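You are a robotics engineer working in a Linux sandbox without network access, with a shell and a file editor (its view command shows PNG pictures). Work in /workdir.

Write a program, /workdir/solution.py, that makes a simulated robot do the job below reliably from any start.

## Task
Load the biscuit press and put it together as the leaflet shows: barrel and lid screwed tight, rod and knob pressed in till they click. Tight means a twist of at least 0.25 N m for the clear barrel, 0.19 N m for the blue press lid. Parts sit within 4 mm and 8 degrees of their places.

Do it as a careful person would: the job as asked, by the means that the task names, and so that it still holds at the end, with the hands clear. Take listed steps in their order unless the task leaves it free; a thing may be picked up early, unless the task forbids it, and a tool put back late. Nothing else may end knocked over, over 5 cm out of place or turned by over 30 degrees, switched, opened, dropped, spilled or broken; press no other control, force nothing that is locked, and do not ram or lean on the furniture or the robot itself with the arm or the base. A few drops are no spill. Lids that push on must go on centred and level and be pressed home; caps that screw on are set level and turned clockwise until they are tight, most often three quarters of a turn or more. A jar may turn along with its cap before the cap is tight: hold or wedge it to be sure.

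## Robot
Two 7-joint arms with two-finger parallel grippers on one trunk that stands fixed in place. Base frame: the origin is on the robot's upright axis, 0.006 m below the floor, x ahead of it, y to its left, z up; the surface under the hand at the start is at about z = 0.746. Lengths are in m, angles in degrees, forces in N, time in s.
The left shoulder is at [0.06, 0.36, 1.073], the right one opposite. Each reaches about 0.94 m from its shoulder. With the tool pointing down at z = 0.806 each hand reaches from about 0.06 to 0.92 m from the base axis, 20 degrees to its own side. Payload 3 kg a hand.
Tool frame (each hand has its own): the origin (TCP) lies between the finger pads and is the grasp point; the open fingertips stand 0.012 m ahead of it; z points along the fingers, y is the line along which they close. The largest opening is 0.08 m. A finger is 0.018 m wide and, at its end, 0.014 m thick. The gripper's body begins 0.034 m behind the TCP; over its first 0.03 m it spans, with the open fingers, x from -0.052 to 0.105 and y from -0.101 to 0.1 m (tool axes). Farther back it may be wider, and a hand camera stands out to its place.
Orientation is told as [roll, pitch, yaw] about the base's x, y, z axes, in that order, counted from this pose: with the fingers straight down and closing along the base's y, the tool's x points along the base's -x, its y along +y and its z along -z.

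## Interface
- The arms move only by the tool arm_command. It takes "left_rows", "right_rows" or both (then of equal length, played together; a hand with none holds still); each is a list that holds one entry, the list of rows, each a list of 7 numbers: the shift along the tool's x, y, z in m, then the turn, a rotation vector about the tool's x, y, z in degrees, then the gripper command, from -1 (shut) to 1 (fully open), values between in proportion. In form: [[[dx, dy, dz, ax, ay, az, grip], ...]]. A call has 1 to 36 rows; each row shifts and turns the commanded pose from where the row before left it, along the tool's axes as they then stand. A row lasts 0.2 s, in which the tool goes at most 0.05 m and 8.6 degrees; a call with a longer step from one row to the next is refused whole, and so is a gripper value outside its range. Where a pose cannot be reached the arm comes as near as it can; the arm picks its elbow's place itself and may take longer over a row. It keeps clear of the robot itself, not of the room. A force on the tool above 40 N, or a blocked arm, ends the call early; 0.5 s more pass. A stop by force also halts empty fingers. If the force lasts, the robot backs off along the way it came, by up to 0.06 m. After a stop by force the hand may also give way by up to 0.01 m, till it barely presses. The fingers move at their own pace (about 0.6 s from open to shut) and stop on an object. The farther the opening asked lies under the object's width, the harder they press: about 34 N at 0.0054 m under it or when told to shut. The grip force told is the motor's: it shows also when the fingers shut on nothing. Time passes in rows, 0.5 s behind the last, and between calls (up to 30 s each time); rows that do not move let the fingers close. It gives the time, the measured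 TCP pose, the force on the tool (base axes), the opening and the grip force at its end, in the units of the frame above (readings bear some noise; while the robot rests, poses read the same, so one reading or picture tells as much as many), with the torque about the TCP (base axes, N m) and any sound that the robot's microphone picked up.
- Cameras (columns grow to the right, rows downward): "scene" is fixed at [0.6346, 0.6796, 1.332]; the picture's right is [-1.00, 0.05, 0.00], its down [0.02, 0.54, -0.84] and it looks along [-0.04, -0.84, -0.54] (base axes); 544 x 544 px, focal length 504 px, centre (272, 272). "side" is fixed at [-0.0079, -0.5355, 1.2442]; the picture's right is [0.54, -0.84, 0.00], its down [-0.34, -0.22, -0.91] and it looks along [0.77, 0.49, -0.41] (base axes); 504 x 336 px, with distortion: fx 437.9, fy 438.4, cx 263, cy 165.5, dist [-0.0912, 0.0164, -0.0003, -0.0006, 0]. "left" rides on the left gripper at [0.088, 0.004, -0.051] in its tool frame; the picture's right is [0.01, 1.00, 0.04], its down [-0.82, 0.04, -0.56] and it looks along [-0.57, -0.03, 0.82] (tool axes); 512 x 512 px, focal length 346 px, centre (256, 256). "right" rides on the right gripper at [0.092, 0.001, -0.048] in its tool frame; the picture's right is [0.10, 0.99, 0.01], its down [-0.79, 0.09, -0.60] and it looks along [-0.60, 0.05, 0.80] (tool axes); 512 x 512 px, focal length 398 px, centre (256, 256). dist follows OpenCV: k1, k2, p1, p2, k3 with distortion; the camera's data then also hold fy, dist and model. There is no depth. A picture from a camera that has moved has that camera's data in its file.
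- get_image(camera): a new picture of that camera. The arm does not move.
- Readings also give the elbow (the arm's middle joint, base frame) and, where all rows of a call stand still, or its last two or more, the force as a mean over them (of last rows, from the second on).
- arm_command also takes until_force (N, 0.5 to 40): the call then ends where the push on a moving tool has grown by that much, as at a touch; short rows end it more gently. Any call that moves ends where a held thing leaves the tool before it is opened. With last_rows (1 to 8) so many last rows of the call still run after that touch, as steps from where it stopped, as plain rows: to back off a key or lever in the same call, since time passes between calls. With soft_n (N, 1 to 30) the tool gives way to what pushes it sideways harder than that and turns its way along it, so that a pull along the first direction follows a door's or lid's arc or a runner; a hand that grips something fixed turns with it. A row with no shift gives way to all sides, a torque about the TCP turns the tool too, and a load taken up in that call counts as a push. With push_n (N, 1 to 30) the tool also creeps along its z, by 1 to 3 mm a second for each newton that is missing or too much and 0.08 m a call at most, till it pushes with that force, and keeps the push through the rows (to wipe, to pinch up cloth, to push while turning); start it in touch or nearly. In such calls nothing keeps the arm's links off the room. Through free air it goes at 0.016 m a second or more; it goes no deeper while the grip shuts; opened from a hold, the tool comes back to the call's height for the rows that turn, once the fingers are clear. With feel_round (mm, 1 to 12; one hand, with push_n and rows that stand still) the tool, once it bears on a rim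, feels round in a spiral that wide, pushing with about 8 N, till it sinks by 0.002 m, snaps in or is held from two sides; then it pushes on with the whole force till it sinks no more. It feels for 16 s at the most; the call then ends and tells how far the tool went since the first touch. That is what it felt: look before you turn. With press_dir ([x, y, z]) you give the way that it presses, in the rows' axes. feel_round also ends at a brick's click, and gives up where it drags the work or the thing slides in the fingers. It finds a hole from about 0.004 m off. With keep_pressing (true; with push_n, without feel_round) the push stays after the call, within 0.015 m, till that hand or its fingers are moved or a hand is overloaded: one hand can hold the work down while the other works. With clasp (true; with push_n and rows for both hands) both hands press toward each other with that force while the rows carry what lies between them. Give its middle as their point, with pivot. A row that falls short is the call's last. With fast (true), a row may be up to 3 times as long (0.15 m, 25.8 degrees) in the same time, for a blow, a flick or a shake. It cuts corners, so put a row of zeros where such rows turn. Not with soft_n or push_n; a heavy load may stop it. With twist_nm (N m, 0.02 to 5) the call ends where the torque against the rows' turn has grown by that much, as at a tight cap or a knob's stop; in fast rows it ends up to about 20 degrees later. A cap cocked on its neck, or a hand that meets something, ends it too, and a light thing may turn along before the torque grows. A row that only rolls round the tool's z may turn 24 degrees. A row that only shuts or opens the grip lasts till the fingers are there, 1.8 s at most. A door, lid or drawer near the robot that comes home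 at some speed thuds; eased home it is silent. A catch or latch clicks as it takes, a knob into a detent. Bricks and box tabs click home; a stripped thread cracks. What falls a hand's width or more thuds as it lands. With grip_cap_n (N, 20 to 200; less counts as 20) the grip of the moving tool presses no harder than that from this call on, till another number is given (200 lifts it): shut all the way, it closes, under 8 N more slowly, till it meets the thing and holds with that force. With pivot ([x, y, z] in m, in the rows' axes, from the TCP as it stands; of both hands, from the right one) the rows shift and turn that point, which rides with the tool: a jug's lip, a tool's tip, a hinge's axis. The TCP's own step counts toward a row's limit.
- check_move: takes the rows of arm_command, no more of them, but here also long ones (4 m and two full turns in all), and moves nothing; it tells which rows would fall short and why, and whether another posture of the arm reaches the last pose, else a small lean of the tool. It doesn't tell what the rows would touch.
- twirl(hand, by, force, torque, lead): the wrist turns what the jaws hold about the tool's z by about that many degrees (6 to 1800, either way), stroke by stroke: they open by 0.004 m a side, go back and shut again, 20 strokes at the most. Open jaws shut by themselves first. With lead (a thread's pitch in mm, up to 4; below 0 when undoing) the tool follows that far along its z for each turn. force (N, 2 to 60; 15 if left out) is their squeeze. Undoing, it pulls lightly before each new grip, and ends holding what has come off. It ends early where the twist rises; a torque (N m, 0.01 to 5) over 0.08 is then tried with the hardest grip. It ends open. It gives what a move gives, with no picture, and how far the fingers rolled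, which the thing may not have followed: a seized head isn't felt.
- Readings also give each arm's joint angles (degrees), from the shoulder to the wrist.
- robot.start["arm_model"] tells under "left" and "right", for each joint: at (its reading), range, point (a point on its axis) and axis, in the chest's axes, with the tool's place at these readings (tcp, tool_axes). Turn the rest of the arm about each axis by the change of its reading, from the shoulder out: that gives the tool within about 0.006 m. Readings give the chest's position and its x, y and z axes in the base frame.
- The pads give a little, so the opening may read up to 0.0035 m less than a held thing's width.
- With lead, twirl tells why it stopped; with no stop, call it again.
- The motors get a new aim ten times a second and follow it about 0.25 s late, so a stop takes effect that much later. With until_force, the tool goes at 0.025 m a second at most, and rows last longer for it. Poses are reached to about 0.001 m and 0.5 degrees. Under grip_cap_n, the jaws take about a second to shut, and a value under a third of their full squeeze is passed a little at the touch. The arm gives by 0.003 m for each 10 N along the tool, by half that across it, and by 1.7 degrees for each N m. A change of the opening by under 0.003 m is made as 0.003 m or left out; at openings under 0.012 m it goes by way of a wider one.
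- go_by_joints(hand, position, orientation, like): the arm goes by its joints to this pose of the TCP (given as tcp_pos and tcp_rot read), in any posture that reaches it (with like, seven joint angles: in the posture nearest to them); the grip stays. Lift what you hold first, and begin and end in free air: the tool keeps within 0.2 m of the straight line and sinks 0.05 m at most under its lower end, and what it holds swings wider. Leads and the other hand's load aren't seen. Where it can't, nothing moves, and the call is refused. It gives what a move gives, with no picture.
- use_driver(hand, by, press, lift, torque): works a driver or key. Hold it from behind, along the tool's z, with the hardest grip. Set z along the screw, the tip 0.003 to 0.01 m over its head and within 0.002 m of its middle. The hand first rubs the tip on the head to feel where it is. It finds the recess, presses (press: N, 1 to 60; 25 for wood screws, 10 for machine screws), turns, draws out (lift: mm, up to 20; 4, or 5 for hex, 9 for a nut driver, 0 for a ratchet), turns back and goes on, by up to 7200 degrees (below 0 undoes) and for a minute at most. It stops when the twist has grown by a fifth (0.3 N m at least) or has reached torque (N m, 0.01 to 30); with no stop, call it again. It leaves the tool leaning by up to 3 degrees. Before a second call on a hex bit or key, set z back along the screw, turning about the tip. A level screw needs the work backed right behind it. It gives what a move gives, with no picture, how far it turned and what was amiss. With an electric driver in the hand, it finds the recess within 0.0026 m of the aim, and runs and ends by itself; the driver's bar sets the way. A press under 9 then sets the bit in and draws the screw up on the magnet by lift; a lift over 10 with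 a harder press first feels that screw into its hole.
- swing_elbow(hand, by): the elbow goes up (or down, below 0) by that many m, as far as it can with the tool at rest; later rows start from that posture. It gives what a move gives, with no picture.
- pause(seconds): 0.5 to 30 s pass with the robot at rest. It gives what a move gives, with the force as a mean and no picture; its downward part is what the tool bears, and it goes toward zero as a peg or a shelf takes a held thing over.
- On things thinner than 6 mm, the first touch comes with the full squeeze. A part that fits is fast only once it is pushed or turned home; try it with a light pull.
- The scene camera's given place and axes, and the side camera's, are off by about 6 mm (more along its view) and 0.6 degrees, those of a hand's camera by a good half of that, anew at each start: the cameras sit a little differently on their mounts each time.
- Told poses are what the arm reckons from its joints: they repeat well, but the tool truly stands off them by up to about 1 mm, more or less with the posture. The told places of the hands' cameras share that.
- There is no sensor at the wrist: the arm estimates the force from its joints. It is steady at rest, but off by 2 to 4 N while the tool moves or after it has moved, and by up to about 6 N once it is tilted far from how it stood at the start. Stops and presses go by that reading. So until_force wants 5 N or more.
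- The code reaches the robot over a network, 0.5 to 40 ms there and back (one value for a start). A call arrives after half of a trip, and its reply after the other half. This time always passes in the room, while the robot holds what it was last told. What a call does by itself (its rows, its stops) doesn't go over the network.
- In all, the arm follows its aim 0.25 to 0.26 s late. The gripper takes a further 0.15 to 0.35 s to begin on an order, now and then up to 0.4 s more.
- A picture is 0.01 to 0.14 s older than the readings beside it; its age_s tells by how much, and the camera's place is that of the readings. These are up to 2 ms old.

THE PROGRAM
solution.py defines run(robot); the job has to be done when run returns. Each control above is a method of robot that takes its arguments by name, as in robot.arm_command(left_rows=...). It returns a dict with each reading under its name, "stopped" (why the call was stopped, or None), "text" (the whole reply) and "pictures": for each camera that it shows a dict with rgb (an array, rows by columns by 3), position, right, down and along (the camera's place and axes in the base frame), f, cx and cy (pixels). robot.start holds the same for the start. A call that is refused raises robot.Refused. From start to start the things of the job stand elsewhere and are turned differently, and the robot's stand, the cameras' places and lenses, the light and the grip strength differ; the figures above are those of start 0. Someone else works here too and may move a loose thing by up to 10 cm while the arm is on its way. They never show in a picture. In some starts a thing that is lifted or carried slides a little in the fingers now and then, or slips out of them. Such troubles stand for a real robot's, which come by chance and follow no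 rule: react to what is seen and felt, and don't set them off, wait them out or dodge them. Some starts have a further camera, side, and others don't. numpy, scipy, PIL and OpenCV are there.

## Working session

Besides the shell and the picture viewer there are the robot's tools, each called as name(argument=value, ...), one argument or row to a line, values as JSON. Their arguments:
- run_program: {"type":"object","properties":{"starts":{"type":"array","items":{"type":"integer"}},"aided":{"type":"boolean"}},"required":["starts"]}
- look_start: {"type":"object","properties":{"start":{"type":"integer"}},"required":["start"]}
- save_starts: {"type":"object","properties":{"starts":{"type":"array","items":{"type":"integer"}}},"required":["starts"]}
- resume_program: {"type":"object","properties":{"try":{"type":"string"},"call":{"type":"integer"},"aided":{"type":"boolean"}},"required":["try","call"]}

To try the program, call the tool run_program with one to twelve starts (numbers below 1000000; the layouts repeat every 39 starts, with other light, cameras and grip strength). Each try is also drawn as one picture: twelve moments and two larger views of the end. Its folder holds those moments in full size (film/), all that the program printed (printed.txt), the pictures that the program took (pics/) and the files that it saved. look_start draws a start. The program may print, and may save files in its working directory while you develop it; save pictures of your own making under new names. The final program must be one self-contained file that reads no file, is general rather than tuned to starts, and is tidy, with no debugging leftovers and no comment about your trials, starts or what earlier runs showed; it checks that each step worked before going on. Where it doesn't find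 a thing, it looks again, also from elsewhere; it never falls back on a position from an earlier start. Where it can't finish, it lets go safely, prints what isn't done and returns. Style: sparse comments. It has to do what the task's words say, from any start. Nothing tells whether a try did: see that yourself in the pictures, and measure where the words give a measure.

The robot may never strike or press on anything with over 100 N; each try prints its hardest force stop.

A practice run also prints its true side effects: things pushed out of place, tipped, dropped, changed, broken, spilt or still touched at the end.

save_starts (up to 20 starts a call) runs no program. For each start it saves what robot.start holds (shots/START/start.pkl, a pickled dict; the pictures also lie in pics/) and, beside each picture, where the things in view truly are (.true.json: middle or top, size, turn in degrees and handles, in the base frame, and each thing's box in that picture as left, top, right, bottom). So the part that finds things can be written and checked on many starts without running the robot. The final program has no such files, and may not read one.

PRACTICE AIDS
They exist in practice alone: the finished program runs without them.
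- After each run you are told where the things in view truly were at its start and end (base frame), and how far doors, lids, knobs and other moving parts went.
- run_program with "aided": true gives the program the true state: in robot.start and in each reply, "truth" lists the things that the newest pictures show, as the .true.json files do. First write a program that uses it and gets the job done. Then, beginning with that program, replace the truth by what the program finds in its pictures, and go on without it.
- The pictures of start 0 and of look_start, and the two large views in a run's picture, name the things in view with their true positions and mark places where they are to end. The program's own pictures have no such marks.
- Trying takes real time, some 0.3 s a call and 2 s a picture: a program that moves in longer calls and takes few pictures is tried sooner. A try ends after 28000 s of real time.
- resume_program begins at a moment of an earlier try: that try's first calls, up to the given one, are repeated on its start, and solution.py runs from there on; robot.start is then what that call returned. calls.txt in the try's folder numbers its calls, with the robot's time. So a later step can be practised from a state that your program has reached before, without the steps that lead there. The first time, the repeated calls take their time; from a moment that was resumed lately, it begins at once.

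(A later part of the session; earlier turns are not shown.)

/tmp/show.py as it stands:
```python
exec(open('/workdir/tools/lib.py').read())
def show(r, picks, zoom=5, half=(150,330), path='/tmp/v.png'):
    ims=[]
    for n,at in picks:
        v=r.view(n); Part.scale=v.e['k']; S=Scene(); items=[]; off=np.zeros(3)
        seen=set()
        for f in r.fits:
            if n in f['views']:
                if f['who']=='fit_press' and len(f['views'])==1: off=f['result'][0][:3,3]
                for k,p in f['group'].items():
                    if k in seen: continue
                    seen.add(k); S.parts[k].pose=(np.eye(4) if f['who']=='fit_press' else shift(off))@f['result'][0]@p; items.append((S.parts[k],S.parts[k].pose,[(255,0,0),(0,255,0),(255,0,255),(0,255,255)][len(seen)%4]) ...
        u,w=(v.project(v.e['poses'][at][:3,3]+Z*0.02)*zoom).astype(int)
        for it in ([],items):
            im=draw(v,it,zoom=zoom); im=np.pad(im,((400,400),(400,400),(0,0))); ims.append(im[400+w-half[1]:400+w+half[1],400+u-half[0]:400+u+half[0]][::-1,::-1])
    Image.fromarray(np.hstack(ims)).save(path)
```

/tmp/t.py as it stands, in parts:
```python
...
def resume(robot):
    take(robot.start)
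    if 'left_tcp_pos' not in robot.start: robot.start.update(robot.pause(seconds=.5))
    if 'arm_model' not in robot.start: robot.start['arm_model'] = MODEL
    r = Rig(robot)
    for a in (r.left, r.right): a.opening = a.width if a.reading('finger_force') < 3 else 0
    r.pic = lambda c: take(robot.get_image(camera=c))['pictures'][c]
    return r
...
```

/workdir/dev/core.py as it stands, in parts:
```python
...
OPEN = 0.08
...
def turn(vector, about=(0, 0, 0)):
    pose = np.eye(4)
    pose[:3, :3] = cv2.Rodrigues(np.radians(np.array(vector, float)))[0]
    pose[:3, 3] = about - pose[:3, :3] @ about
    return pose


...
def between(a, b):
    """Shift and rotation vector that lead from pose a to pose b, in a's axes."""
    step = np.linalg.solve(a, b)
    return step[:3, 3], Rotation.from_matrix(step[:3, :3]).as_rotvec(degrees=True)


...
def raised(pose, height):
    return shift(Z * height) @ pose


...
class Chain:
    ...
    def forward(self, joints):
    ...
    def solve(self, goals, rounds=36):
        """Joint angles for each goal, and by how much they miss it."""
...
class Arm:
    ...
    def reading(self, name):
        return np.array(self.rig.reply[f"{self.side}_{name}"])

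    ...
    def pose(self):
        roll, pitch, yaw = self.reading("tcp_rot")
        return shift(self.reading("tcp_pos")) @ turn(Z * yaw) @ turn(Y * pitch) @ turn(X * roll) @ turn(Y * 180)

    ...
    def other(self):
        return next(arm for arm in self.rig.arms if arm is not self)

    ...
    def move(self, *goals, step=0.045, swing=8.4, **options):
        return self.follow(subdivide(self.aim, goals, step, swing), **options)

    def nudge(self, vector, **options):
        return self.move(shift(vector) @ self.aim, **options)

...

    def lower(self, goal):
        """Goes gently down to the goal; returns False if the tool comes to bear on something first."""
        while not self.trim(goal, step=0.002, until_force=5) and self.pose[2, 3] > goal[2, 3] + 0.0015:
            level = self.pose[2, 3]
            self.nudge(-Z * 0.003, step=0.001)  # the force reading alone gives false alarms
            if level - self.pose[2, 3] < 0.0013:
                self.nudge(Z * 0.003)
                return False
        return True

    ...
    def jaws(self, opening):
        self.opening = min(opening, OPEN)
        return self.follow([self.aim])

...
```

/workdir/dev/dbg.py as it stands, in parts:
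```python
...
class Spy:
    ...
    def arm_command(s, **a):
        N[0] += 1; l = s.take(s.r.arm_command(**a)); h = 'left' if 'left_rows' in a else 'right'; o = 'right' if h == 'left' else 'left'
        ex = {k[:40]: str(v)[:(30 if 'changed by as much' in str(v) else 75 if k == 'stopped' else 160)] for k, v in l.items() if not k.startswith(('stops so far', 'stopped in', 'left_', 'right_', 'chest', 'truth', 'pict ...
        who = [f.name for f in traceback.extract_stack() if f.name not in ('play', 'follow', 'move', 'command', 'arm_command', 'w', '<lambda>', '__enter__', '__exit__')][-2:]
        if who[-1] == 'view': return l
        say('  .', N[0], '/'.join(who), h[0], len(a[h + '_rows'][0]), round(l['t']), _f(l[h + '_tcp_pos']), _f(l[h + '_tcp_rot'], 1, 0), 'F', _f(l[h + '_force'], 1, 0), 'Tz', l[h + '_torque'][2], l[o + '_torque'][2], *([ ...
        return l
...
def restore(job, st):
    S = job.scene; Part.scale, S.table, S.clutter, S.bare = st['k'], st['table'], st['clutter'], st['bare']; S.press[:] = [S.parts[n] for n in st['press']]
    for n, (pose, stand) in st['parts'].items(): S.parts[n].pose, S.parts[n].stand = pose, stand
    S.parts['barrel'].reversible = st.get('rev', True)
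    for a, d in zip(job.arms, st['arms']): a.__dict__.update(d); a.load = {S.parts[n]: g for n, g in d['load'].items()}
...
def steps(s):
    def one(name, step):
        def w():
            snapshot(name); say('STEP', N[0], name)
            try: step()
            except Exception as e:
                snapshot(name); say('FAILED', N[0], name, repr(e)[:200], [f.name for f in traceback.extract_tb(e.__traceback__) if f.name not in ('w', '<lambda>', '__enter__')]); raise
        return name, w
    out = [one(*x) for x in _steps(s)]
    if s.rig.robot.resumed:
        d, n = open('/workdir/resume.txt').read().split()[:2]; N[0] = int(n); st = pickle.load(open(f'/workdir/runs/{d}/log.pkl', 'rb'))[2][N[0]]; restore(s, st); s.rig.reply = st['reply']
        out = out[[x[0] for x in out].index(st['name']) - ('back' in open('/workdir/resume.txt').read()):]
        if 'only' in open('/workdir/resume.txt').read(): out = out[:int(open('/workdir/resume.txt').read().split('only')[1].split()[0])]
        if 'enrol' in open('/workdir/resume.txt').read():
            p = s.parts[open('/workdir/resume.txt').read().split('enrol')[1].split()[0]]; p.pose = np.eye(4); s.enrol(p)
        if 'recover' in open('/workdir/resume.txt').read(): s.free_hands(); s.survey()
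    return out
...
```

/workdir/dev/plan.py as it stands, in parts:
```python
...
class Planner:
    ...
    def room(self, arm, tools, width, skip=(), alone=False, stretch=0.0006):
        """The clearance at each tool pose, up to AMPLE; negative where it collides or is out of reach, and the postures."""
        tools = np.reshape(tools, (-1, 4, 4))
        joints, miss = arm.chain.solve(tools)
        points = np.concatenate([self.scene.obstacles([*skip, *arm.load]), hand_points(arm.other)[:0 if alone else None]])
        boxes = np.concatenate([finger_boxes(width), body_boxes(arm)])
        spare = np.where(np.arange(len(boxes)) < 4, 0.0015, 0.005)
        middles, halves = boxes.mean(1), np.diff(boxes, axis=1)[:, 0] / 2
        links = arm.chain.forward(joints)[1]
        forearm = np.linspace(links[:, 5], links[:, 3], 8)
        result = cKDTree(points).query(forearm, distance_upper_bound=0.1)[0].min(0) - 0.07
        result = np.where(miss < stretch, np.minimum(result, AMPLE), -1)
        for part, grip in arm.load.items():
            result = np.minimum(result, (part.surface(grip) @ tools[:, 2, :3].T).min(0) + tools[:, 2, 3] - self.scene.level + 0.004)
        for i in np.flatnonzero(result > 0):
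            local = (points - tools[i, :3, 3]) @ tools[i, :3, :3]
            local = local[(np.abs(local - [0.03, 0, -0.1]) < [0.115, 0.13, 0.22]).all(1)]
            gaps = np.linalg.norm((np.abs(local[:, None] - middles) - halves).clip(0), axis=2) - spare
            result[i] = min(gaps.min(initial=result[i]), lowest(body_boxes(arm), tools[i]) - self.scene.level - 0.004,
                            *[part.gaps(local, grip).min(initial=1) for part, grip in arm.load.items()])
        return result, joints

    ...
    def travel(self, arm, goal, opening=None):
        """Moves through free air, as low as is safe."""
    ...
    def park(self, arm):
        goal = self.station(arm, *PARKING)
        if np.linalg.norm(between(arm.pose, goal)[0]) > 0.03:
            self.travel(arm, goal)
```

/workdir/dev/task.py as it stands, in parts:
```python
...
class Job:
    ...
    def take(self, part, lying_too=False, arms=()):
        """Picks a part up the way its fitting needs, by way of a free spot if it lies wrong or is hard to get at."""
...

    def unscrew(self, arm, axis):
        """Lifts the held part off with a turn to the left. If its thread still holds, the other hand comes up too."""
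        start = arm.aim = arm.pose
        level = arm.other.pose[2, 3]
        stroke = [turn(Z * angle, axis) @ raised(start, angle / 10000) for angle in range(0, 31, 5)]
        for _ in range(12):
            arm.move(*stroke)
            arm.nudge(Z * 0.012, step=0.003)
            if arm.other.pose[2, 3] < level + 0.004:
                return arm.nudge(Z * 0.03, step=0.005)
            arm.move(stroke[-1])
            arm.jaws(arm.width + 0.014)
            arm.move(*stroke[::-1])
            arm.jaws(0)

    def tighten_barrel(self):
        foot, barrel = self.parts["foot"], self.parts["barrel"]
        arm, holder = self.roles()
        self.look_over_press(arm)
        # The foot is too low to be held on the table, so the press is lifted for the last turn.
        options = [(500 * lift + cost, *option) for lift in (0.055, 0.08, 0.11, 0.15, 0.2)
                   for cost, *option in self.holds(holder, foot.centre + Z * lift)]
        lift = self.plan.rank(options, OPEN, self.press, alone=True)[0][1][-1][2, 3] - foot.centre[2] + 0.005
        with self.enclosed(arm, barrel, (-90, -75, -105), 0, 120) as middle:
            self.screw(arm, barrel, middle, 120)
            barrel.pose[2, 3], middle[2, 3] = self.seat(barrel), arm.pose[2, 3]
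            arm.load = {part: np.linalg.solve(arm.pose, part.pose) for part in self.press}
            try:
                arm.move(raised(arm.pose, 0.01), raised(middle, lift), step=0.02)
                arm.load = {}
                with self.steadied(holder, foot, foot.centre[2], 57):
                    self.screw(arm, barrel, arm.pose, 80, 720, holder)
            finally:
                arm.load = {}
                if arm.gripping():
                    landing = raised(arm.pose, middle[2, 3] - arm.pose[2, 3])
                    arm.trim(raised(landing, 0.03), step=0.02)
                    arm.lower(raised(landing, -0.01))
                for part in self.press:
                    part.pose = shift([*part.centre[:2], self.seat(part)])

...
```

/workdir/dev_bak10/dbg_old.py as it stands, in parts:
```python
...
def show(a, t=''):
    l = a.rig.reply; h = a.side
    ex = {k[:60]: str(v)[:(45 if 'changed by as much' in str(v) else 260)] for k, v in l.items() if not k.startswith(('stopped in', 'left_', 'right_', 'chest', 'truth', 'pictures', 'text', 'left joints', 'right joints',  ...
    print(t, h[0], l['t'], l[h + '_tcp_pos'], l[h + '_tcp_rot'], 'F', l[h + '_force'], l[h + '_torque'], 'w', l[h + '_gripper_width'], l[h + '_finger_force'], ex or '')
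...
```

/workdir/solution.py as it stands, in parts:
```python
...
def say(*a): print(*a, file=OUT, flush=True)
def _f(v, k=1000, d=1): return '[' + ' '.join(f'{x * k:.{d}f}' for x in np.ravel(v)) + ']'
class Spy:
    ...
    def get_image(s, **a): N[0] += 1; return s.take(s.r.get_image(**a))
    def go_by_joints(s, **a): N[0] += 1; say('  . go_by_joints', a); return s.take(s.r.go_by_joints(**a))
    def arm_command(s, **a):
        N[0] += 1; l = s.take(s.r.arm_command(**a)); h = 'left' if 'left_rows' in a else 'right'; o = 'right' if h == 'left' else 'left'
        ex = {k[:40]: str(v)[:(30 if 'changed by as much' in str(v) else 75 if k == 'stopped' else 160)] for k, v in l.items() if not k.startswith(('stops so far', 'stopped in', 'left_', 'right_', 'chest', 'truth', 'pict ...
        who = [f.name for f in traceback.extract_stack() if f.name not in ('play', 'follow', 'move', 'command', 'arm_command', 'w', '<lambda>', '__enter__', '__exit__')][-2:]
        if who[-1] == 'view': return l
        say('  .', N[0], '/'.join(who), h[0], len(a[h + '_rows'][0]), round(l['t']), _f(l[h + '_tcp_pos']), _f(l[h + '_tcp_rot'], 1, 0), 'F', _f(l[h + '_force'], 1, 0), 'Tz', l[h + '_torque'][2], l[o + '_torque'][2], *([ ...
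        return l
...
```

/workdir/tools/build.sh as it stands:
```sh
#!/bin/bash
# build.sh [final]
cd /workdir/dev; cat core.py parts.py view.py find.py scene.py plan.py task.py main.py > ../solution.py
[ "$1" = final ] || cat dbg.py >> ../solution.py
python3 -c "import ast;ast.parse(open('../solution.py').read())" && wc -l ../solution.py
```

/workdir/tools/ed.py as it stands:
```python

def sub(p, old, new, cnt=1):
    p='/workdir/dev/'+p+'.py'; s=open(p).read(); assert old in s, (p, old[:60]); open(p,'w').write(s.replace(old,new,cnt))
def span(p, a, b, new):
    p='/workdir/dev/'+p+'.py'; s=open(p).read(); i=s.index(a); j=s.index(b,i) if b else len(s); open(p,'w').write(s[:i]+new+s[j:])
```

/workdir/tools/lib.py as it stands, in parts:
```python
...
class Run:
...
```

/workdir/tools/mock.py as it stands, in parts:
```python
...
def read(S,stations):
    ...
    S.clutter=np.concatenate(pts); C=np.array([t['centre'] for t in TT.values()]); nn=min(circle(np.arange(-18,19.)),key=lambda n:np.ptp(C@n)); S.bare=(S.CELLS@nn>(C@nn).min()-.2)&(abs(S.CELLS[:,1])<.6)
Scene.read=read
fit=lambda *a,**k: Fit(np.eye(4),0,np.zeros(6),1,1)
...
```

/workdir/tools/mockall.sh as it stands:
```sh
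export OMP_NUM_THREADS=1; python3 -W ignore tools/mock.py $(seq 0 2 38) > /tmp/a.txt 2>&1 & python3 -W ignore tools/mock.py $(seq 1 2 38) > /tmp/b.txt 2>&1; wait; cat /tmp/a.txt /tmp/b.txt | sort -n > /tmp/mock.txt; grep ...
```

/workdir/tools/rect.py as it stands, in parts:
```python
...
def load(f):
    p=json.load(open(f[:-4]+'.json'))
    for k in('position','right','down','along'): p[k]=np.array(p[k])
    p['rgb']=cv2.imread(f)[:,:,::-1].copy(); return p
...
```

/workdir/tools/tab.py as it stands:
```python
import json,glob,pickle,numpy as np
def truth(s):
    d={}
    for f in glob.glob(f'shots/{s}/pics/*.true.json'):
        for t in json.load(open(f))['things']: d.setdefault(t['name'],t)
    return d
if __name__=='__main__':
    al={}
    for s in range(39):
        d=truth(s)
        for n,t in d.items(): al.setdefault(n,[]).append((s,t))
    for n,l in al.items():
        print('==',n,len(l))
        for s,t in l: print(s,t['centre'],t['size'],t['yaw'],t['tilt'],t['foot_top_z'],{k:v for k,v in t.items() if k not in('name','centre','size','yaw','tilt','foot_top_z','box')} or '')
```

View /workdir/start0/pics/000_side.png

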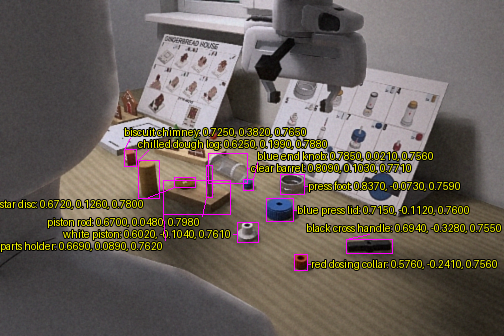

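```bash
cd /workdir && python3 - <<'EOF'
exec(open('/workdir/tools/ed.py').read())
sub('plan', """        links = arm.chain.forward(joints)[1]
        forearm = np.linspace(links[:, 5], links[:, 3], 8)
""", """        _, links, axes = arm.chain.forward(joints)
        wrist, elbow = links[:, 5], links[:, 3]
        bulge = wrist - 0.075 * arm.sign * axes[:, 5]  # the wrist's housing stands out to one side
        forearm = np.concatenate([np.linspace(wrist, elbow, 8), np.linspace(bulge, elbow, 8), [(wrist + bulge) / 2]])
""")
sub('dbg', "if not k.startswith(('stops so far',", "if not k.startswith(('stops so far', 'hardest press',")
sub('dbg', "ex = {k[:40]:", "ex = {k[:60]:")
EOF
grep -E "^  \. 4(3[7-9]|4[0-4])" runs/059_start166/trace.txt | cut -c1-110; grep -n "heard" runs/059_start166/trace.txt | cut -c1-60; cat > /tmp/a.py <<'EOF'
exec(open('/workdir/tools/show.py').read())
r=Run('059_start166')
last=None
for e in r.log:
    t=e['T'].get('barrel')
    if t and 200<e['n']<560 and (t['centre'],t['yaw'])!=last: last=(t['centre'],t['yaw']); print(e['n'],t['centre'],t['yaw'],t['tilt'])
EOF
python3 /tmp/a.py; grep -n "limit" runs/060_start165/trace.txt | cut -c1-200
```

```text
  . 437 park/travel l 18 570 [426.4 427.2 1097.4] [-0 18 0] F [-1 1 1] Tz 0.16 -0.04 w 79.5 0.1 !! {'hardest p
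  . 438 park/travel r 12 574 [423.5 -426.1 1086.4] [-0 25 0] F [-2 -1 -1] Tz -0.15 0.18 w 70.7 0.1 !! {'hardes
  . 439 go/travel r 12 578 [409.2 -81.1 881.8] [-0 -0 90] F [-1 -0 -0] Tz -0.07 0.04 w 79.8 0.0 !! {'hardest p
  . 442 locate/circle_round r 6 581 [409.7 -81.3 881.7] [0 -0 -0] F [0 1 -1] Tz -0.02 0.05 w 79.8 0.1 !! {'har
704:  . 949 click/nudge l 2 1341 [484.9 12.5 937.7] [0 -0 -4
983:  . 1238 click/nudge l 2 1818 [483.1 9.9 948.9] [-0 -0 -
206 [0.668, 0.177, 0.754] -166.0 90
235 [0.441, -0.095, 0.78] -120.0 0
253 [0.441, -0.095, 0.78] -121.0 0
380 [0.408, -0.08, 0.78] -121.0 0
441 [0.375, -0.125, 0.754] -36.0 90
```

```bash
cd /workdir && python3 - <<'EOF'
exec(open('/workdir/tools/ed.py').read())
span('task', "    def unscrew(self", "    def tighten_barrel(self):", '''    def unscrew(self, arm, axis):
        """Lifts the held part off its mate. If the other hand comes up too, the thread has taken hold and is turned back."""
        start = arm.aim = arm.pose
        level = arm.other.pose[2, 3]
        stroke = [turn(Z * angle, axis) @ raised(start, 0.003) for angle in range(0, 31, 5)]
        for _ in range(12):
            arm.move(raised(start, 0.015), step=0.003)
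            if arm.other.pose[2, 3] < level + 0.002:
                break
            arm.move(*stroke, step=0.003)
            arm.jaws(arm.width + 0.014)
            arm.move(*stroke[::-1])
            arm.jaws(0)
            level = arm.other.pose[2, 3]
        arm.nudge(Z * 0.03, step=0.005)

''')
sub('dbg', "st = pickle.load(open(f'/workdir/runs/{d}/log.pkl', 'rb'))[2][N[0]]; restore(s, st); s.rig.reply = st['reply']",
 "sts = pickle.load(open(f'/workdir/runs/{d}/log.pkl', 'rb'))[2]; st = sts[max(k for k in sts if k <= N[0])]; restore(s, st); s.rig.reply = st['reply']\n        if 'exec' in open('/workdir/resume.txt').read():\n            s.rig.reply = s.rig.robot.r.start\n            for a in s.arms: a.aim = a.pose\n            exec(open('/workdir/exp.py').read(), globals(), dict(s=s)); return []")
EOF
cat > exp.py <<'EOF'
l, r = s.arms; l.opening = r.opening = 0
s.unscrew(r, np.array([.4808, -.0815, 0]))
l.jaws(OPEN)
s.withdraw = lambda: None
EOF
bash tools/build.sh; echo "059_start165 287 exec" > resume.txt
```

```text
2069 ../solution.py
```

resume_program(
  try="059_start165",
  call=287,
  aided=true,
)

```text
start 165: the program ran to its end; ended at 404 s after 9 calls; force stops 0; side effects: pr lid is still touched; picture: runs/061_start165/film.png
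truly, at the start (base frame, m): press foot middle [0.694, 0.067, 0.75], turned 82.0 degrees; star disc middle [0.576, 0.15, 0.771], turned 134.0 degrees; chilled dough log middle [0.682, 0.232, 0.779], turned 58.0 degrees; white piston middle [0.785, -0.213, 0.752], turned 108.0 degrees; red dosing collar middle [0.785, -0.017, 0.747], turned -122.0 degrees; black cross handle middle [0.591, -0.11, 0.746], turned 147.0 degrees; clear barrel middle [0.683, -0.051, 0.762], turned -141.0 degrees; piston rod middle [0.596, 0.079, 0.79], turned -128.0 degrees; blue press lid middle [0.681, -0.171, 0.751], turned -85.0 degrees; blue end knob middle [0.498, 0.002, 0.747], turned -98.0 degrees; red lollipop middle [0.65, 0.329, 0.777], turned -98.0 degrees; biscuit fence middle [0.593, 0.357, 0.762], turned -98.0 degrees; biscuit tree middle [0.66, 0.401, 0.778], turned -98.0 degrees; parts holder middle [0.584, 0.119, 0.753], turned -73.0 degrees; biscuit rack middle [0.63, 0.403, 0.746], turned -98.0 degrees; biscuit fence middle [0.607, 0.456, 0.762], turned -98.0 degrees
truly, at the end (base frame, m): press foot middle [0.415, 0.0, 0.75], turned 82.0 degrees; chilled dough log middle [0.682, 0.232, 0.779], turned 58.0 degrees; white piston middle [0.785, -0.213, 0.752], turned 108.0 degrees; red dosing collar middle [0.785, -0.017, 0.747], turned -122.0 degrees; black cross handle middle [0.591, -0.11, 0.746], turned 147.0 degrees; clear barrel middle [0.481, -0.085, 0.79], turned 15.0 degrees; piston rod middle [0.596, 0.079, 0.79], turned -128.0 degrees; blue press lid middle [0.486, -0.083, 0.895], turned -92.0 degrees; blue end knob middle [0.498, 0.002, 0.747], turned -98.0 degrees; parts holder middle [0.584, 0.119, 0.753], turned -73.0 degrees; red lollipop middle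 [0.65, 0.329, 0.777], turned -98.0 degrees
```

```bash
cd /workdir && cut -c1-170 runs/061_start165/trace.txt | head -40
```

```text
  . 288 <module>/unscrew r 5 392 [483.3 -80.8 866.6] [-1 42 -71] F [-3 -4 -16] Tz -0.12 -0.51 oz 818.6 w 59.1 40.3  
  . 289 <module>/unscrew r 10 395 [484.7 -82.4 861.2] [-1 42 -43] F [-2 -7 -2] Tz -0.99 0.47 oz 813.0 w 59.1 39.6  
  . 290 unscrew/jaws r 1 397 [485.0 -84.0 860.9] [-1 42 -44] F [-1 -0 -0] Tz -0.24 -0.49 oz 812.7 w 73.1 0.1  
  . 291 <module>/unscrew r 7 398 [484.2 -80.4 860.6] [-1 42 -72] F [0 -0 2] Tz -0.07 -0.66 oz 812.7 w 73.1 0.0  
  . 292 unscrew/jaws r 1 400 [483.1 -80.2 861.0] [-1 43 -71] F [-6 -2 4] Tz -0.1 -0.5 oz 813.0 w 60.3 41.0  
  . 293 <module>/unscrew r 4 401 [485.0 -80.3 873.1] [-1 43 -71] F [0 0 0] Tz -0.11 -0.74 oz 812.9 w 60.3 40.7  
  . 294 unscrew/nudge r 6 403 [484.8 -80.1 903.3] [-1 43 -71] F [0 0 2] Tz -0.17 -0.75 oz 812.9 w 60.3 41.3  
  . 295 <module>/jaws l 1 404 [479.3 -75.4 813.0] [0 83 100] F [-1 2 1] Tz -0.74 -0.17 oz 903.3 w 80.0 0.0  
END t 404 k 1.0551 table 0.7373 cpu 0
SEAT foot [0 0 -0] disc [0 0 -0]
```

```bash
cd /workdir && grep -B12 -A14 "FAILED 356" runs/059_start168/trace.txt | cut -c1-250 | grep -v squeeze; tail -qn1 runs/059_start1{66,67,68,69,70,71}/trace.txt | cut -c1-200
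```

```text
  . 347 go/travel r 18 433 [654.7 -122.1 927.5] [-1 44 95] F [-0 -0 0] Tz -0.03 -0.13 w 43.2 22.9 !! {'right hand out of reach, approached as f': 'row 1 (row 1: joint 1 at its end (1 is at the shoulder); short by 0.015 m and 3.0 degrees)'} [164 -84 -
  . 348 go/travel r 18 434 [654.0 -121.0 927.3] [-2 45 96] F [0 -1 1] Tz -0.04 -0.14 w 43.2 23.5 !! {'right hand out of reach, approached as f': 'row 1 (row 1: joint 1 at its end (1 is at the shoulder); short by 0.015 m and 3.0 degrees)'} [164 -84 -8
  . 349 go/travel r 18 434 [652.9 -120.9 927.0] [-2 45 96] F [1 -1 1] Tz -0.1 -0.12 w 43.2 23.1 !! {'right hand out of reach, approached as f': 'row 1 (row 1: joint 1 at its end (1 is at the shoulder); short by 0.015 m and 4.0 degrees)'} [164 -84 -89
  . 350 go/travel r 12 435 [652.7 -120.5 926.9] [-2 45 96] F [0 -1 1] Tz -0.08 -0.13 w 43.2 23.2 !! {'right hand out of reach, approached as f': 'row 1 (row 1: joint 1 at its end (1 is at the shoulder); short by 0.012 m and 4.0 degrees)'} [164 -84 -8
  . 351 go/travel r 18 436 [651.9 -120.2 926.8] [-2 45 95] F [0 -0 1] Tz -0.01 -0.13 w 43.2 22.9 !! {'right hand out of reach, approached as f': 'row 1 (row 1: joint 1 at its end (1 is at the shoulder); short by 0.015 m and 5.0 degrees)'} [164 -86 -8
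  . 352 go/travel r 12 437 [651.8 -120.5 925.7] [-2 45 95] F [-0 -0 1] Tz 0.03 -0.12 w 43.2 23.0 !! {'right hand out of reach, approached as f': 'row 1 (row 1: joint 1 at its end (1 is at the shoulder); short by 0.02 m and 4.0 degrees)'} [164 -86 -87
  . 353 go/travel r 12 438 [651.2 -121.2 925.8] [-2 45 95] F [0 -0 1] Tz 0.0 -0.15 w 43.2 23.2 !! {'right hand out of reach, approached as f': 'row 1 (row 1: joint 1 at its end (1 is at the shoulder); short by 0.019 m and 4.0 degrees)'} [164 -86 -87 
  . 354 go/travel r 24 438 [651.2 -121.0 925.8] [-2 45 95] F [0 -1 2] Tz 0.02 -0.13 w 43.2 23.1 !! {'right hand out of reach, approached as f': 'row 1 (row 1: joint 1 at its end (1 is at the shoulder); short by 0.009 m and 6.0 degrees)'} [164 -85 -88
  . 355 go/travel r 12 439 [649.9 -121.2 925.8] [-2 45 95] F [0 0 1] Tz -0.02 -0.16 w 43.2 23.4 !! {'right hand out of reach, approached as f': 'row 1 (row 1: joint 1 at its end (1 is at the shoulder); short by 0.019 m and 5.0 degrees)'} [164 -86 -87
  . 356 go/travel r 26 440 [649.8 -120.9 925.3] [-2 45 94] F [0 -0 2] Tz -0.05 -0.13 w 43.2 22.7 !! {'right hand out of reach, approached as f': 'row 1 (row 1: joint 1 at its end (1 is at the shoulder); short by 0.009 m and 7.0 degrees)'} [164 -85 -8
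 < set_down 356 TROUBLE there is no free way for the hand
 < try_lid 356 TROUBLE there is no free way for the hand
FAILED 356 screw in the barrel Cramped('there is no free way for the hand') ['fit_barrel', 'try_lid', 'set_down', 'go']
 > set_down 359 right
  . 360 go/travel r 12 444 [643.2 -128.4 921.0] [-1 46 93] F [0 -0 2] Tz -0.01 -0.15 w 43.2 22.8 !! {'right hand out of reach, approached as f': 'row 1 (row 1: joint 1 at its end (1 is at the shoulder); short by 0.008 m and 2.0 degrees)'} [163 -83 -9
  . 361 go/travel r 12 447 [494.2 -244.8 837.6] [107 90 -132] F [-0 -1 2] Tz 0.08 -0.06 w 43.2 22.8  
  . 362 lower/trim r 17 451 [494.0 -244.2 808.6] [88 90 -152] F [0 -2 2] Tz 0.21 -0.05 w 43.2 22.9 !! {'stopped': 'stopped in row 17 (right hand)'} 
  . 363 lower/nudge r 3 452 [493.7 -244.2 808.5] [-177 90 -56] F [-2 -3 12] Tz 0.21 -0.02 w 43.2 22.7  
  . 364 lower/nudge r 1 452 [493.8 -244.2 808.6] [85 90 -154] F [1 -2 2] Tz 0.21 -0.04 w 43.2 23.0  
  . 365 release/jaws r 1 454 [493.8 -244.2 808.5] [80 90 -160] F [0 -2 2] Tz 0.2 -0.05 w 57.5 0.1  
  . 366 release/nudge r 3 455 [494.0 -244.8 847.7] [60 90 -179] F [1 -1 2] Tz -0.19 -0.05 w 57.5 0.0  
  . 367 park/travel r 21 460 [426.0 -425.7 1097.7] [-0 19 -0] F [1 -1 1] Tz -0.02 -0.05 w 57.5 0.0  
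 > survey 367
  . 368 survey/travel l 6 462 [499.4 361.3 1145.2] [0 -14 0] F [-0 0 1] Tz -0.1 0.0 w 79.9 0.1  
SEAT foot [0 0 -0] disc [0 0 -0] barrel [0 0 -0] dough [-1 0 -0] piston [-1 1 -1] rod [-1 1 -0] lid [0 0 -1] collar [0 0 -1] handle [-1 0 1] knob [-1 1 -0]
SEAT foot [0 0 -0] disc [1 0 -0] barrel [0 0 0] dough [-1 -1 0] piston [0 0 -0] rod [0 0 -0] lid [0 0 0] collar [0 0 0] handle [0 0 1] knob [0 0 1]
SEAT foot [0 0 0] disc [0 0 0] barrel [0 0 1] dough [0 -1 1] piston [0 0 1] rod [0 1 1] lid [0 0 1] collar [0 0 1] handle [0 1 2] knob [0 1 2]
SEAT foot [0 0 -0] disc [0 1 -0] barrel [0 0 0] dough [-1 1 -0] piston [-1 0 -1] rod [-1 0 -1] lid [0 0 0] collar [-1 0 -0] handle [-1 1 1] knob [0 0 0]
SEAT foot [0 0 -0] disc [0 0 -0] barrel [0 0 0] dough [-1 0 0] piston [0 1 0] rod [0 1 0] lid [0 0 0] collar [0 1 0] handle [-1 0 2] knob [0 1 1]
SEAT foot [0 0 -1] disc [1 0 -1] barrel [0 0 -1] dough [-2 2 -1] piston [0 0 -1] rod [0 0 -1] lid [0 0 -1] collar [0 1 -1] handle [-1 0 -0] knob [0 0 -1]
```

```bash
cd /workdir && grep -E "^  \. 3(3[0-9]|4[0-5]) " runs/059_start168/trace.txt | sed 's/hand out of reach, approached as f//; s/(1 is at the shoulder)//' | cut -c1-260; grep -c "out of reach" runs/04[3-9]*/trace.txt runs/05*/trace.txt | grep -v ":0" | tr '\n' ' '
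```

```text
  . 330 lower/trim r 18 399 [482.9 0.7 756.3] [0 0 30] F [1 0 1] Tz 0.11 -0.15 w 0.0 16.0 !! {'stopped': 'stopped in row 18 (right hand)'} 
  . 331 lower/nudge r 3 400 [481.8 0.5 756.1] [0 0 30] F [-2 -2 8] Tz 0.19 -0.15 w 0.0 15.4  
  . 332 lower/nudge r 1 401 [481.8 0.5 756.3] [0 0 30] F [0 0 1] Tz 0.02 -0.13 w 0.0 15.9  
  . 333 feel_level/trim r 1 402 [482.1 0.3 783.4] [0 -0 30] F [0 -1 1] Tz -0.08 -0.17 w 0.0 15.5  
  . 334 park/travel r 18 406 [426.9 -426.9 1097.9] [0 20 -0] F [1 1 1] Tz -0.03 -0.09 w 0.0 15.7  
  . 335 go/travel r 20 411 [810.0 -314.7 823.4] [0 15 146] F [0 -1 -0] Tz 0.09 -0.09 w 79.6 0.0  
  . 338 locate/circle_round r 6 413 [810.4 -314.5 823.1] [-15 -0 56] F [1 -0 0] Tz 0.0 -0.12 w 79.6 0.0  
  . 341 go/travel r 1 416 [801.1 -350.4 810.2] [-15 0 56] F [1 -1 1] Tz -0.02 -0.12 w 60.5 0.0  
  . 342 reach/trim r 11 418 [802.0 -349.4 756.8] [-15 0 56] F [0 -1 0] Tz 0.11 -0.13 w 60.5 0.0  
  . 343 grip/jaws r 1 420 [801.9 -349.5 756.9] [-15 0 56] F [0 -1 0] Tz 0.07 -0.16 w 43.2 23.1  
  . 344 pick/nudge r 3 421 [802.0 -349.9 786.8] [-15 0 56] F [0 -1 -1] Tz -0.15 -0.14 w 43.2 23.1  
  . 345 go/travel r 36 431 [655.4 -121.4 927.7] [-2 45 96] F [0 -1 0] Tz -0.05 -0.16 w 43.2 22.6 !! {'right ': 'row 24 (row 24: joint 1 at its end ; short by 0.015 m and 3.0 degrees)'} [164 -84 -89 86 -109 130 -35]
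runs/043_start142/trace.txt:1 runs/044_start138/trace.txt:3 runs/044_start147/trace.txt:12 runs/046_start147/trace.txt:11 runs/047_start155/trace.txt:1 runs/053_start158/trace.txt:15 runs/053_start163/trace.txt:35 runs/054_start163/trace.txt:30 runs/055_start163/trace.txt:30 runs/059_start168/trace.txt:13 
```

```bash
cd /workdir && for r in 043_start142 044_start138 044_start147 046_start147 047_start155 053_start158; do grep -m1 -B1 "out of reach" runs/$r/trace.txt | sed 's/hand out of reach, approached as f//; s/(1 is at the shoulder)//; s/ F \[.*w / /' | cut -c1-260; done; grep -c . runs/053_start158/trace.txt; grep -A14 -m1 "out of reach" runs/053_start158/trace.txt | sed 's/hand out of reach, approached as f//; s/(1 is at the shoulder)//; s/ F \[.*w / /' | cut -c1-200 | tail -4
```

```text
  . 385 run/tighten_barrel r 9 604 [480.4 -5.2 926.6] [0 -0 90] 44.6 25.0  
  . 386 go/travel l 25 608 [477.1 99.8 1089.5] [-34 85 54] 17: the arm would meet the other arm; short by 0.012 m and 4.0 degrees)'} [-10 -6 18 144 93 84 40]
  . 712 go/travel l 6 1069 [510.9 119.5 946.3] [0 -27 -108] 80.1 0.1  
  . 715 go/travel l 6 1073 [467.0 120.4 946.9] [0 -27 -86] 4: the arm would meet the other arm; short by 0.006 m and 3.0 degrees)'} [-57 -29 81 144 74 55 -114]
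  . 588 go/travel r 6 863 [517.8 -108.5 943.8] [-0 -26 108] 79.4 0.0  
  . 591 go/travel r 6 867 [505.9 -108.8 943.4] [-0 -27 102] 2: the arm would meet the other arm; short by 0.012 m and 6.0 degrees)'} [103 29 -84 133 68 63 -125]
  . 446 go/travel r 6 615 [518.4 -108.1 860.1] [-0 -27 108] 80.0 0.2  
  . 449 go/travel r 6 619 [499.8 -107.8 859.7] [-1 -28 99] 2: the arm would meet the other arm; short by 0.006 m and 3.0 degrees)'} [83 27 -58 134 76 50 -131]
  . 471 go/travel r 18 712 [599.9 -77.1 950.6] [0 -23 145] 79.5 0.1  
  . 474 go/travel r 6 715 [559.7 -90.6 943.1] [-1 -23 128] 4: the arm would meet the other arm; short by 0.014 m and 6.0 degrees)'} [-131 -18 152 117 36 59 -128]
 > set_down 348 left 
  . 349 go/travel l 27 426 [622.5 20.9 887.9] [-26 -11 -107] 11: joint 1 at its end ; short by 0.016 m and 5.0 degrees)'} [164 -85 -94 71 -60 102 -53]
1101
  . 360 park/travel l 18 446 [424.8 424.8 1097.1] [-0 18 -0] 58.0 0.0  
  . 361 go/travel r 18 450 [456.6 -87.5 884.3] [0 0 120] 80.0 0.0  
  . 364 look_over_press/circle_round r 6 452 [456.6 -88.3 883.5] [0 0 30] 80.0 0.1  
  fit fit_press barrel [363, 366] moved [0.7 1.2 0.0] rot 0.0 err [0.2 0.3 -1.2](old) tilt 179  score 0.56 0.59
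```

```bash
cd /workdir && cat > /tmp/a.py <<'EOF'
import pickle,glob,numpy as np
for d in ['053_start158','059_start168','059_start167','059_start171']:
    st=pickle.load(open(f'/workdir/runs/{d}/log.pkl','rb'))[2]
    print(d)
    for k,s in list(st.items())[:13]:
        r=s['reply']; print('  ',k,*[f"{np.round(np.array(r[h+'_tcp_pos'])*100).astype(int)} {np.round(r[h+'_joint angles'][:6]).astype(int)}" for h in('left','right')])
EOF
python3 /tmp/a.py | sed 's/  */ /g'
```

```text
053_start158
 0 [ 58 16 100] [ 18 6 3 121 0 53] [ 58 -38 98] [ -2 2 0 131 0 47]
 109 [ 44 42 110] [ 17 -19 -22 131 -8 85] [ 45 -43 110] [ 3 -16 -11 130 -5 86]
 121 [ 43 43 110] [ 18 -22 -24 133 -10 86] [ 74 -15 81] [ 25 49 -10 84 10 47]
 230 [ 44 42 110] [ 30 -22 -34 131 -12 86] [ 45 -43 110] [ 32 -20 -37 130 -12 87]
 289 [43 1 81] [ 33 22 10 134 -9 24] [ 43 -43 110] [ 11 -21 -19 133 -8 86]
 337 [43 1 79] [ 72 28 -26 133 29 24] [ 43 -43 110] [ -9 -19 0 133 -3 86]
 613 [43 1 88] [119 49 -77 130 62 57] [43 -9 81] [-128 -44 144 142 118 109]
 653 [ 43 42 110] [ 97 49 -121 132 29 95] [53 -6 83] [-94 -41 127 122 50 43]
 768 [ 44 42 110] [ 106 36 -123 130 20 89] [ 44 -43 110] [-62 -25 48 130 11 87]
 844 [ 42 42 110] [ 21 -24 -26 134 -11 86] [ 40 -10 89] [-35 -10 78 155 87 21]
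 889 [ 42 42 110] [ -1 -21 -7 134 -4 85] [ 40 -10 94] [-78 41 97 158 -64 20]
 958 [43 1 99] [ 23 0 21 131 0 49] [43 -9 86] [-66 76 68 146 54 23]
 1089 [43 1 91] [ 17 8 20 140 76 36] [42 -8 82] [-61 74 61 145 85 28]
059_start168
 0 [46 48 98] [-14 -14 -3 149 -1 45] [ 38 -35 105] [ -2 -41 3 160 2 62]
 109 [ 44 43 109] [ -2 -14 -6 128 -4 90] [ 45 -42 110] [ 2 -16 -9 130 -4 86]
 121 [ 44 43 109] [ -2 -14 -6 128 -4 90] [ 58 -52 80] [ 12 30 -27 128 28 28]
 230 [ 43 43 109] [ 6 -14 -13 128 -6 91] [ 45 -42 110] [ 41 -23 -44 129 -15 88]
 287 [48 0 80] [ 11 32 28 124 -29 31] [ 43 -43 110] [ 43 -28 -45 132 -18 89]
 333 [ 41 43 109] [-33 -18 21 132 1 90] [48 0 78] [ 76 36 -32 123 39 31]
 356 [ 41 43 109] [-32 -18 21 132 1 90] [ 65 -12 93] [ 164 -85 -89 88 -109 131]
 475 [ 44 43 109] [-23 -14 14 128 -1 90] [ 45 -42 110] [ 91 -80 -62 123 -50 121]
 512 [ 44 43 109] [-23 -14 14 128 -1 90] [ 46 -37 78] [ 114 -69 -113 118 -51 93]
 629 [ 42 43 109] [-16 -17 6 131 -2 91] [ 43 -43 110] [ 80 -67 -62 128 -43 111]
 643 [ 41 43 109] [-15 -17 6 132 -2 91] [57 -5 85] [ 144 -75 -101 112 -80 75]
 758 [ 42 41 109] [ -5 -18 0 132 -3 91] [ 43 -40 110] [ 91 -81 -60 127 -48 120]
 850 [ 42 43 109] [-12 -17 3 132 -3 90] [55 -7 85] [ 151 -46 -119 119 -56 50]
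059_start167
 0 [49 33 98] [ 0 -12 5 147 1 46] [ 68 -16 108] [14 18 5 93 -2 69]
 109 [ 45 42 110] [ 4 -17 -10 130 -5 84] [ 44 -43 109] [ 9 -12 -16 127 -6 91]
 168 [ 43 42 110] [-17 -20 8 133 -1 84] [48 -3 81] [ 9 28 26 129 -26 28]
 215 [ 43 42 110] [-10 -20 1 133 -2 84] [48 -3 79] [ 16 29 19 129 -22 25]
 444 [46 6 81] [-32 50 43 136 99 56] [48 -3 88] [-83 -29 122 129 39 41]
 497 [46 8 90] [-43 18 76 149 38 9] [ 42 -43 109] [-135 24 132 130 -16 94]
 541 [43 7 95] [-98 9 138 153 50 12] [ 42 -43 109] [-61 -23 47 130 8 91]
 608 [48 6 86] [-58 74 68 138 58 26] [48 -3 99] [-97 -4 135 128 3 49]
 761 [46 6 82] [-125 -42 144 141 128 105] [48 -3 90] [-113 -32 135 112 55 85]
 813 [43 8 98] [-91 19 124 156 11 12] [ 42 -43 109] [-126 29 125 130 -20 96]
 858 [ 43 7 102] [-21 -28 55 149 68 42] [ 42 -43 109] [-134 25 130 130 -17 94]
059_start171
 0 [ 48 7 100] [ 26 -1 9 130 0 50] [ 42 -44 104] [-14 -28 0 152 0 56]
 109 [ 44 43 108] [ 18 -13 -24 128 -8 90] [ 44 -42 109] [ -5 -12 -2 128 -4 90]
 121 [ 42 43 108] [ 17 -17 -24 130 -9 90] [ 61 -28 82] [-12 27 19 125 -18 30]
 230 [ 44 43 108] [ 32 -16 -38 128 -11 91] [ 44 -42 108] [-17 -12 9 128 -2 90]
 289 [48 0 82] [ 32 26 8 125 -7 30] [ 42 -43 109] [-44 -19 33 131 3 91]
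 335 [ 42 43 108] [ -4 -15 -5 131 -5 90] [48 0 80] [ 19 30 19 125 -21 28]
 576 [48 9 82] [-128 -49 139 133 117 113] [48 0 89] [ 0 21 41 125 -23 41]
 613 [ 42 43 108] [-90 -49 66 129 27 99] [ 80 -23 90] [ -1 49 16 72 -12 61]
 728 [ 44 43 108] [-83 -33 65 127 18 93] [ 44 -42 108] [ -9 -12 1 128 -3 90]
 839 [45 10 89] [-26 6 61 151 42 11] [ 42 -43 109] [-23 -16 14 131 -1 90]
 883 [45 10 95] [-107 9 139 153 24 18] [ 42 -43 108] [-15 -16 6 131 -2 90]
 951 [48 9 88] [-127 -37 137 138 112 107] [ 48 0 102] [ 11 5 30 122 -3 54]
 967 [ 42 43 109] [-79 -35 60 130 17 94] [ 59 -32 84] [ 1 36 -3 101 17 80]
```

```bash
cd /workdir && python3 - <<'EOF'
exec(open('/workdir/tools/ed.py').read())
s=open('dev/core.py').read()
if 'def relax' not in s:
    sub('core', "    def lower(self, goal):", '''    def relax(self):
        """Takes up the usual posture again if the elbow has wandered off; only for use in free air."""
        robot, usual = self.rig.robot, self.chain.solve(self.pose)[0][0]
        if np.abs(self.reading("joint angles") - usual).max() > 25:
            with contextlib.suppress(robot.Refused):
                self.rig.reply = robot.go_by_joints(hand=self.side, position=self.reading("tcp_pos").tolist(),
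                                                    orientation=self.reading("tcp_rot").tolist(), like=usual.tolist())
                self.aim = self.pose

    def lower(self, goal):''')
    sub('plan', """        if np.linalg.norm(between(arm.pose, goal)[0]) > 0.03:
            self.travel(arm, goal)
""", """        if np.linalg.norm(between(arm.pose, goal)[0]) > 0.03:
            self.travel(arm, goal)
        arm.relax()
""")
    sub('dbg', "N[0] += 1; say('  . go_by_joints', a); return s.take(s.r.go_by_joints(**a))", """
        h = a['hand']; was = _f(JOB.rig.reply[h + '_joint angles'], 1, 0)
        try: l = s.take(s.r.go_by_joints(**a))
        except s.Refused as e: say('  . JOINTS refused', was, e); raise
        N[0] += 1; say('  .', N[0], 'JOINTS', h[0], round(l['t']), was, _f(l[h + '_joint angles'], 1, 0), l['stopped'] or ''); return l""")
    sub('dbg', "if 'reach,' in str(ex) else ''", "if 'reach,' in str(ex) or 'travel' in who else ''")
EOF
grep -n "def unscrew" dev/task.py; grep -n bulge dev/plan.py; grep -n "def relax" dev/core.py; bash tools/build.sh; python3 -c "import ast;ast.parse(open('solution.py').read())"; (time bash tools/mockall.sh) 2>&1 | tail -12 | cut -c1-250
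```

```text
575:    def unscrew(self, arm, axis):
39:        bulge = wrist - 0.075 * arm.sign * axes[:, 5]  # the wrist's housing stands out to one side
40:        forearm = np.concatenate([np.linspace(wrist, elbow, 8), np.linspace(bulge, elbow, 8), [(wrist + bulge) / 2]])
220:    def relax(self):
2083 ../solution.py
AttributeError: 'Mock' object has no attribute 'Refused'
AttributeError: 'Mock' object has no attribute 'Refused'

real	0m0.826s
user	0m0.872s
sys	0m0.156s
```

```bash
cd /workdir && sed -i 's/^Scene.read=read/Scene.read=read\nArm.relax=lambda s:None/' tools/mock.py && (bash tools/mockall.sh > /tmp/mockall.out 2>&1 &)
```

```text
(no output)
```

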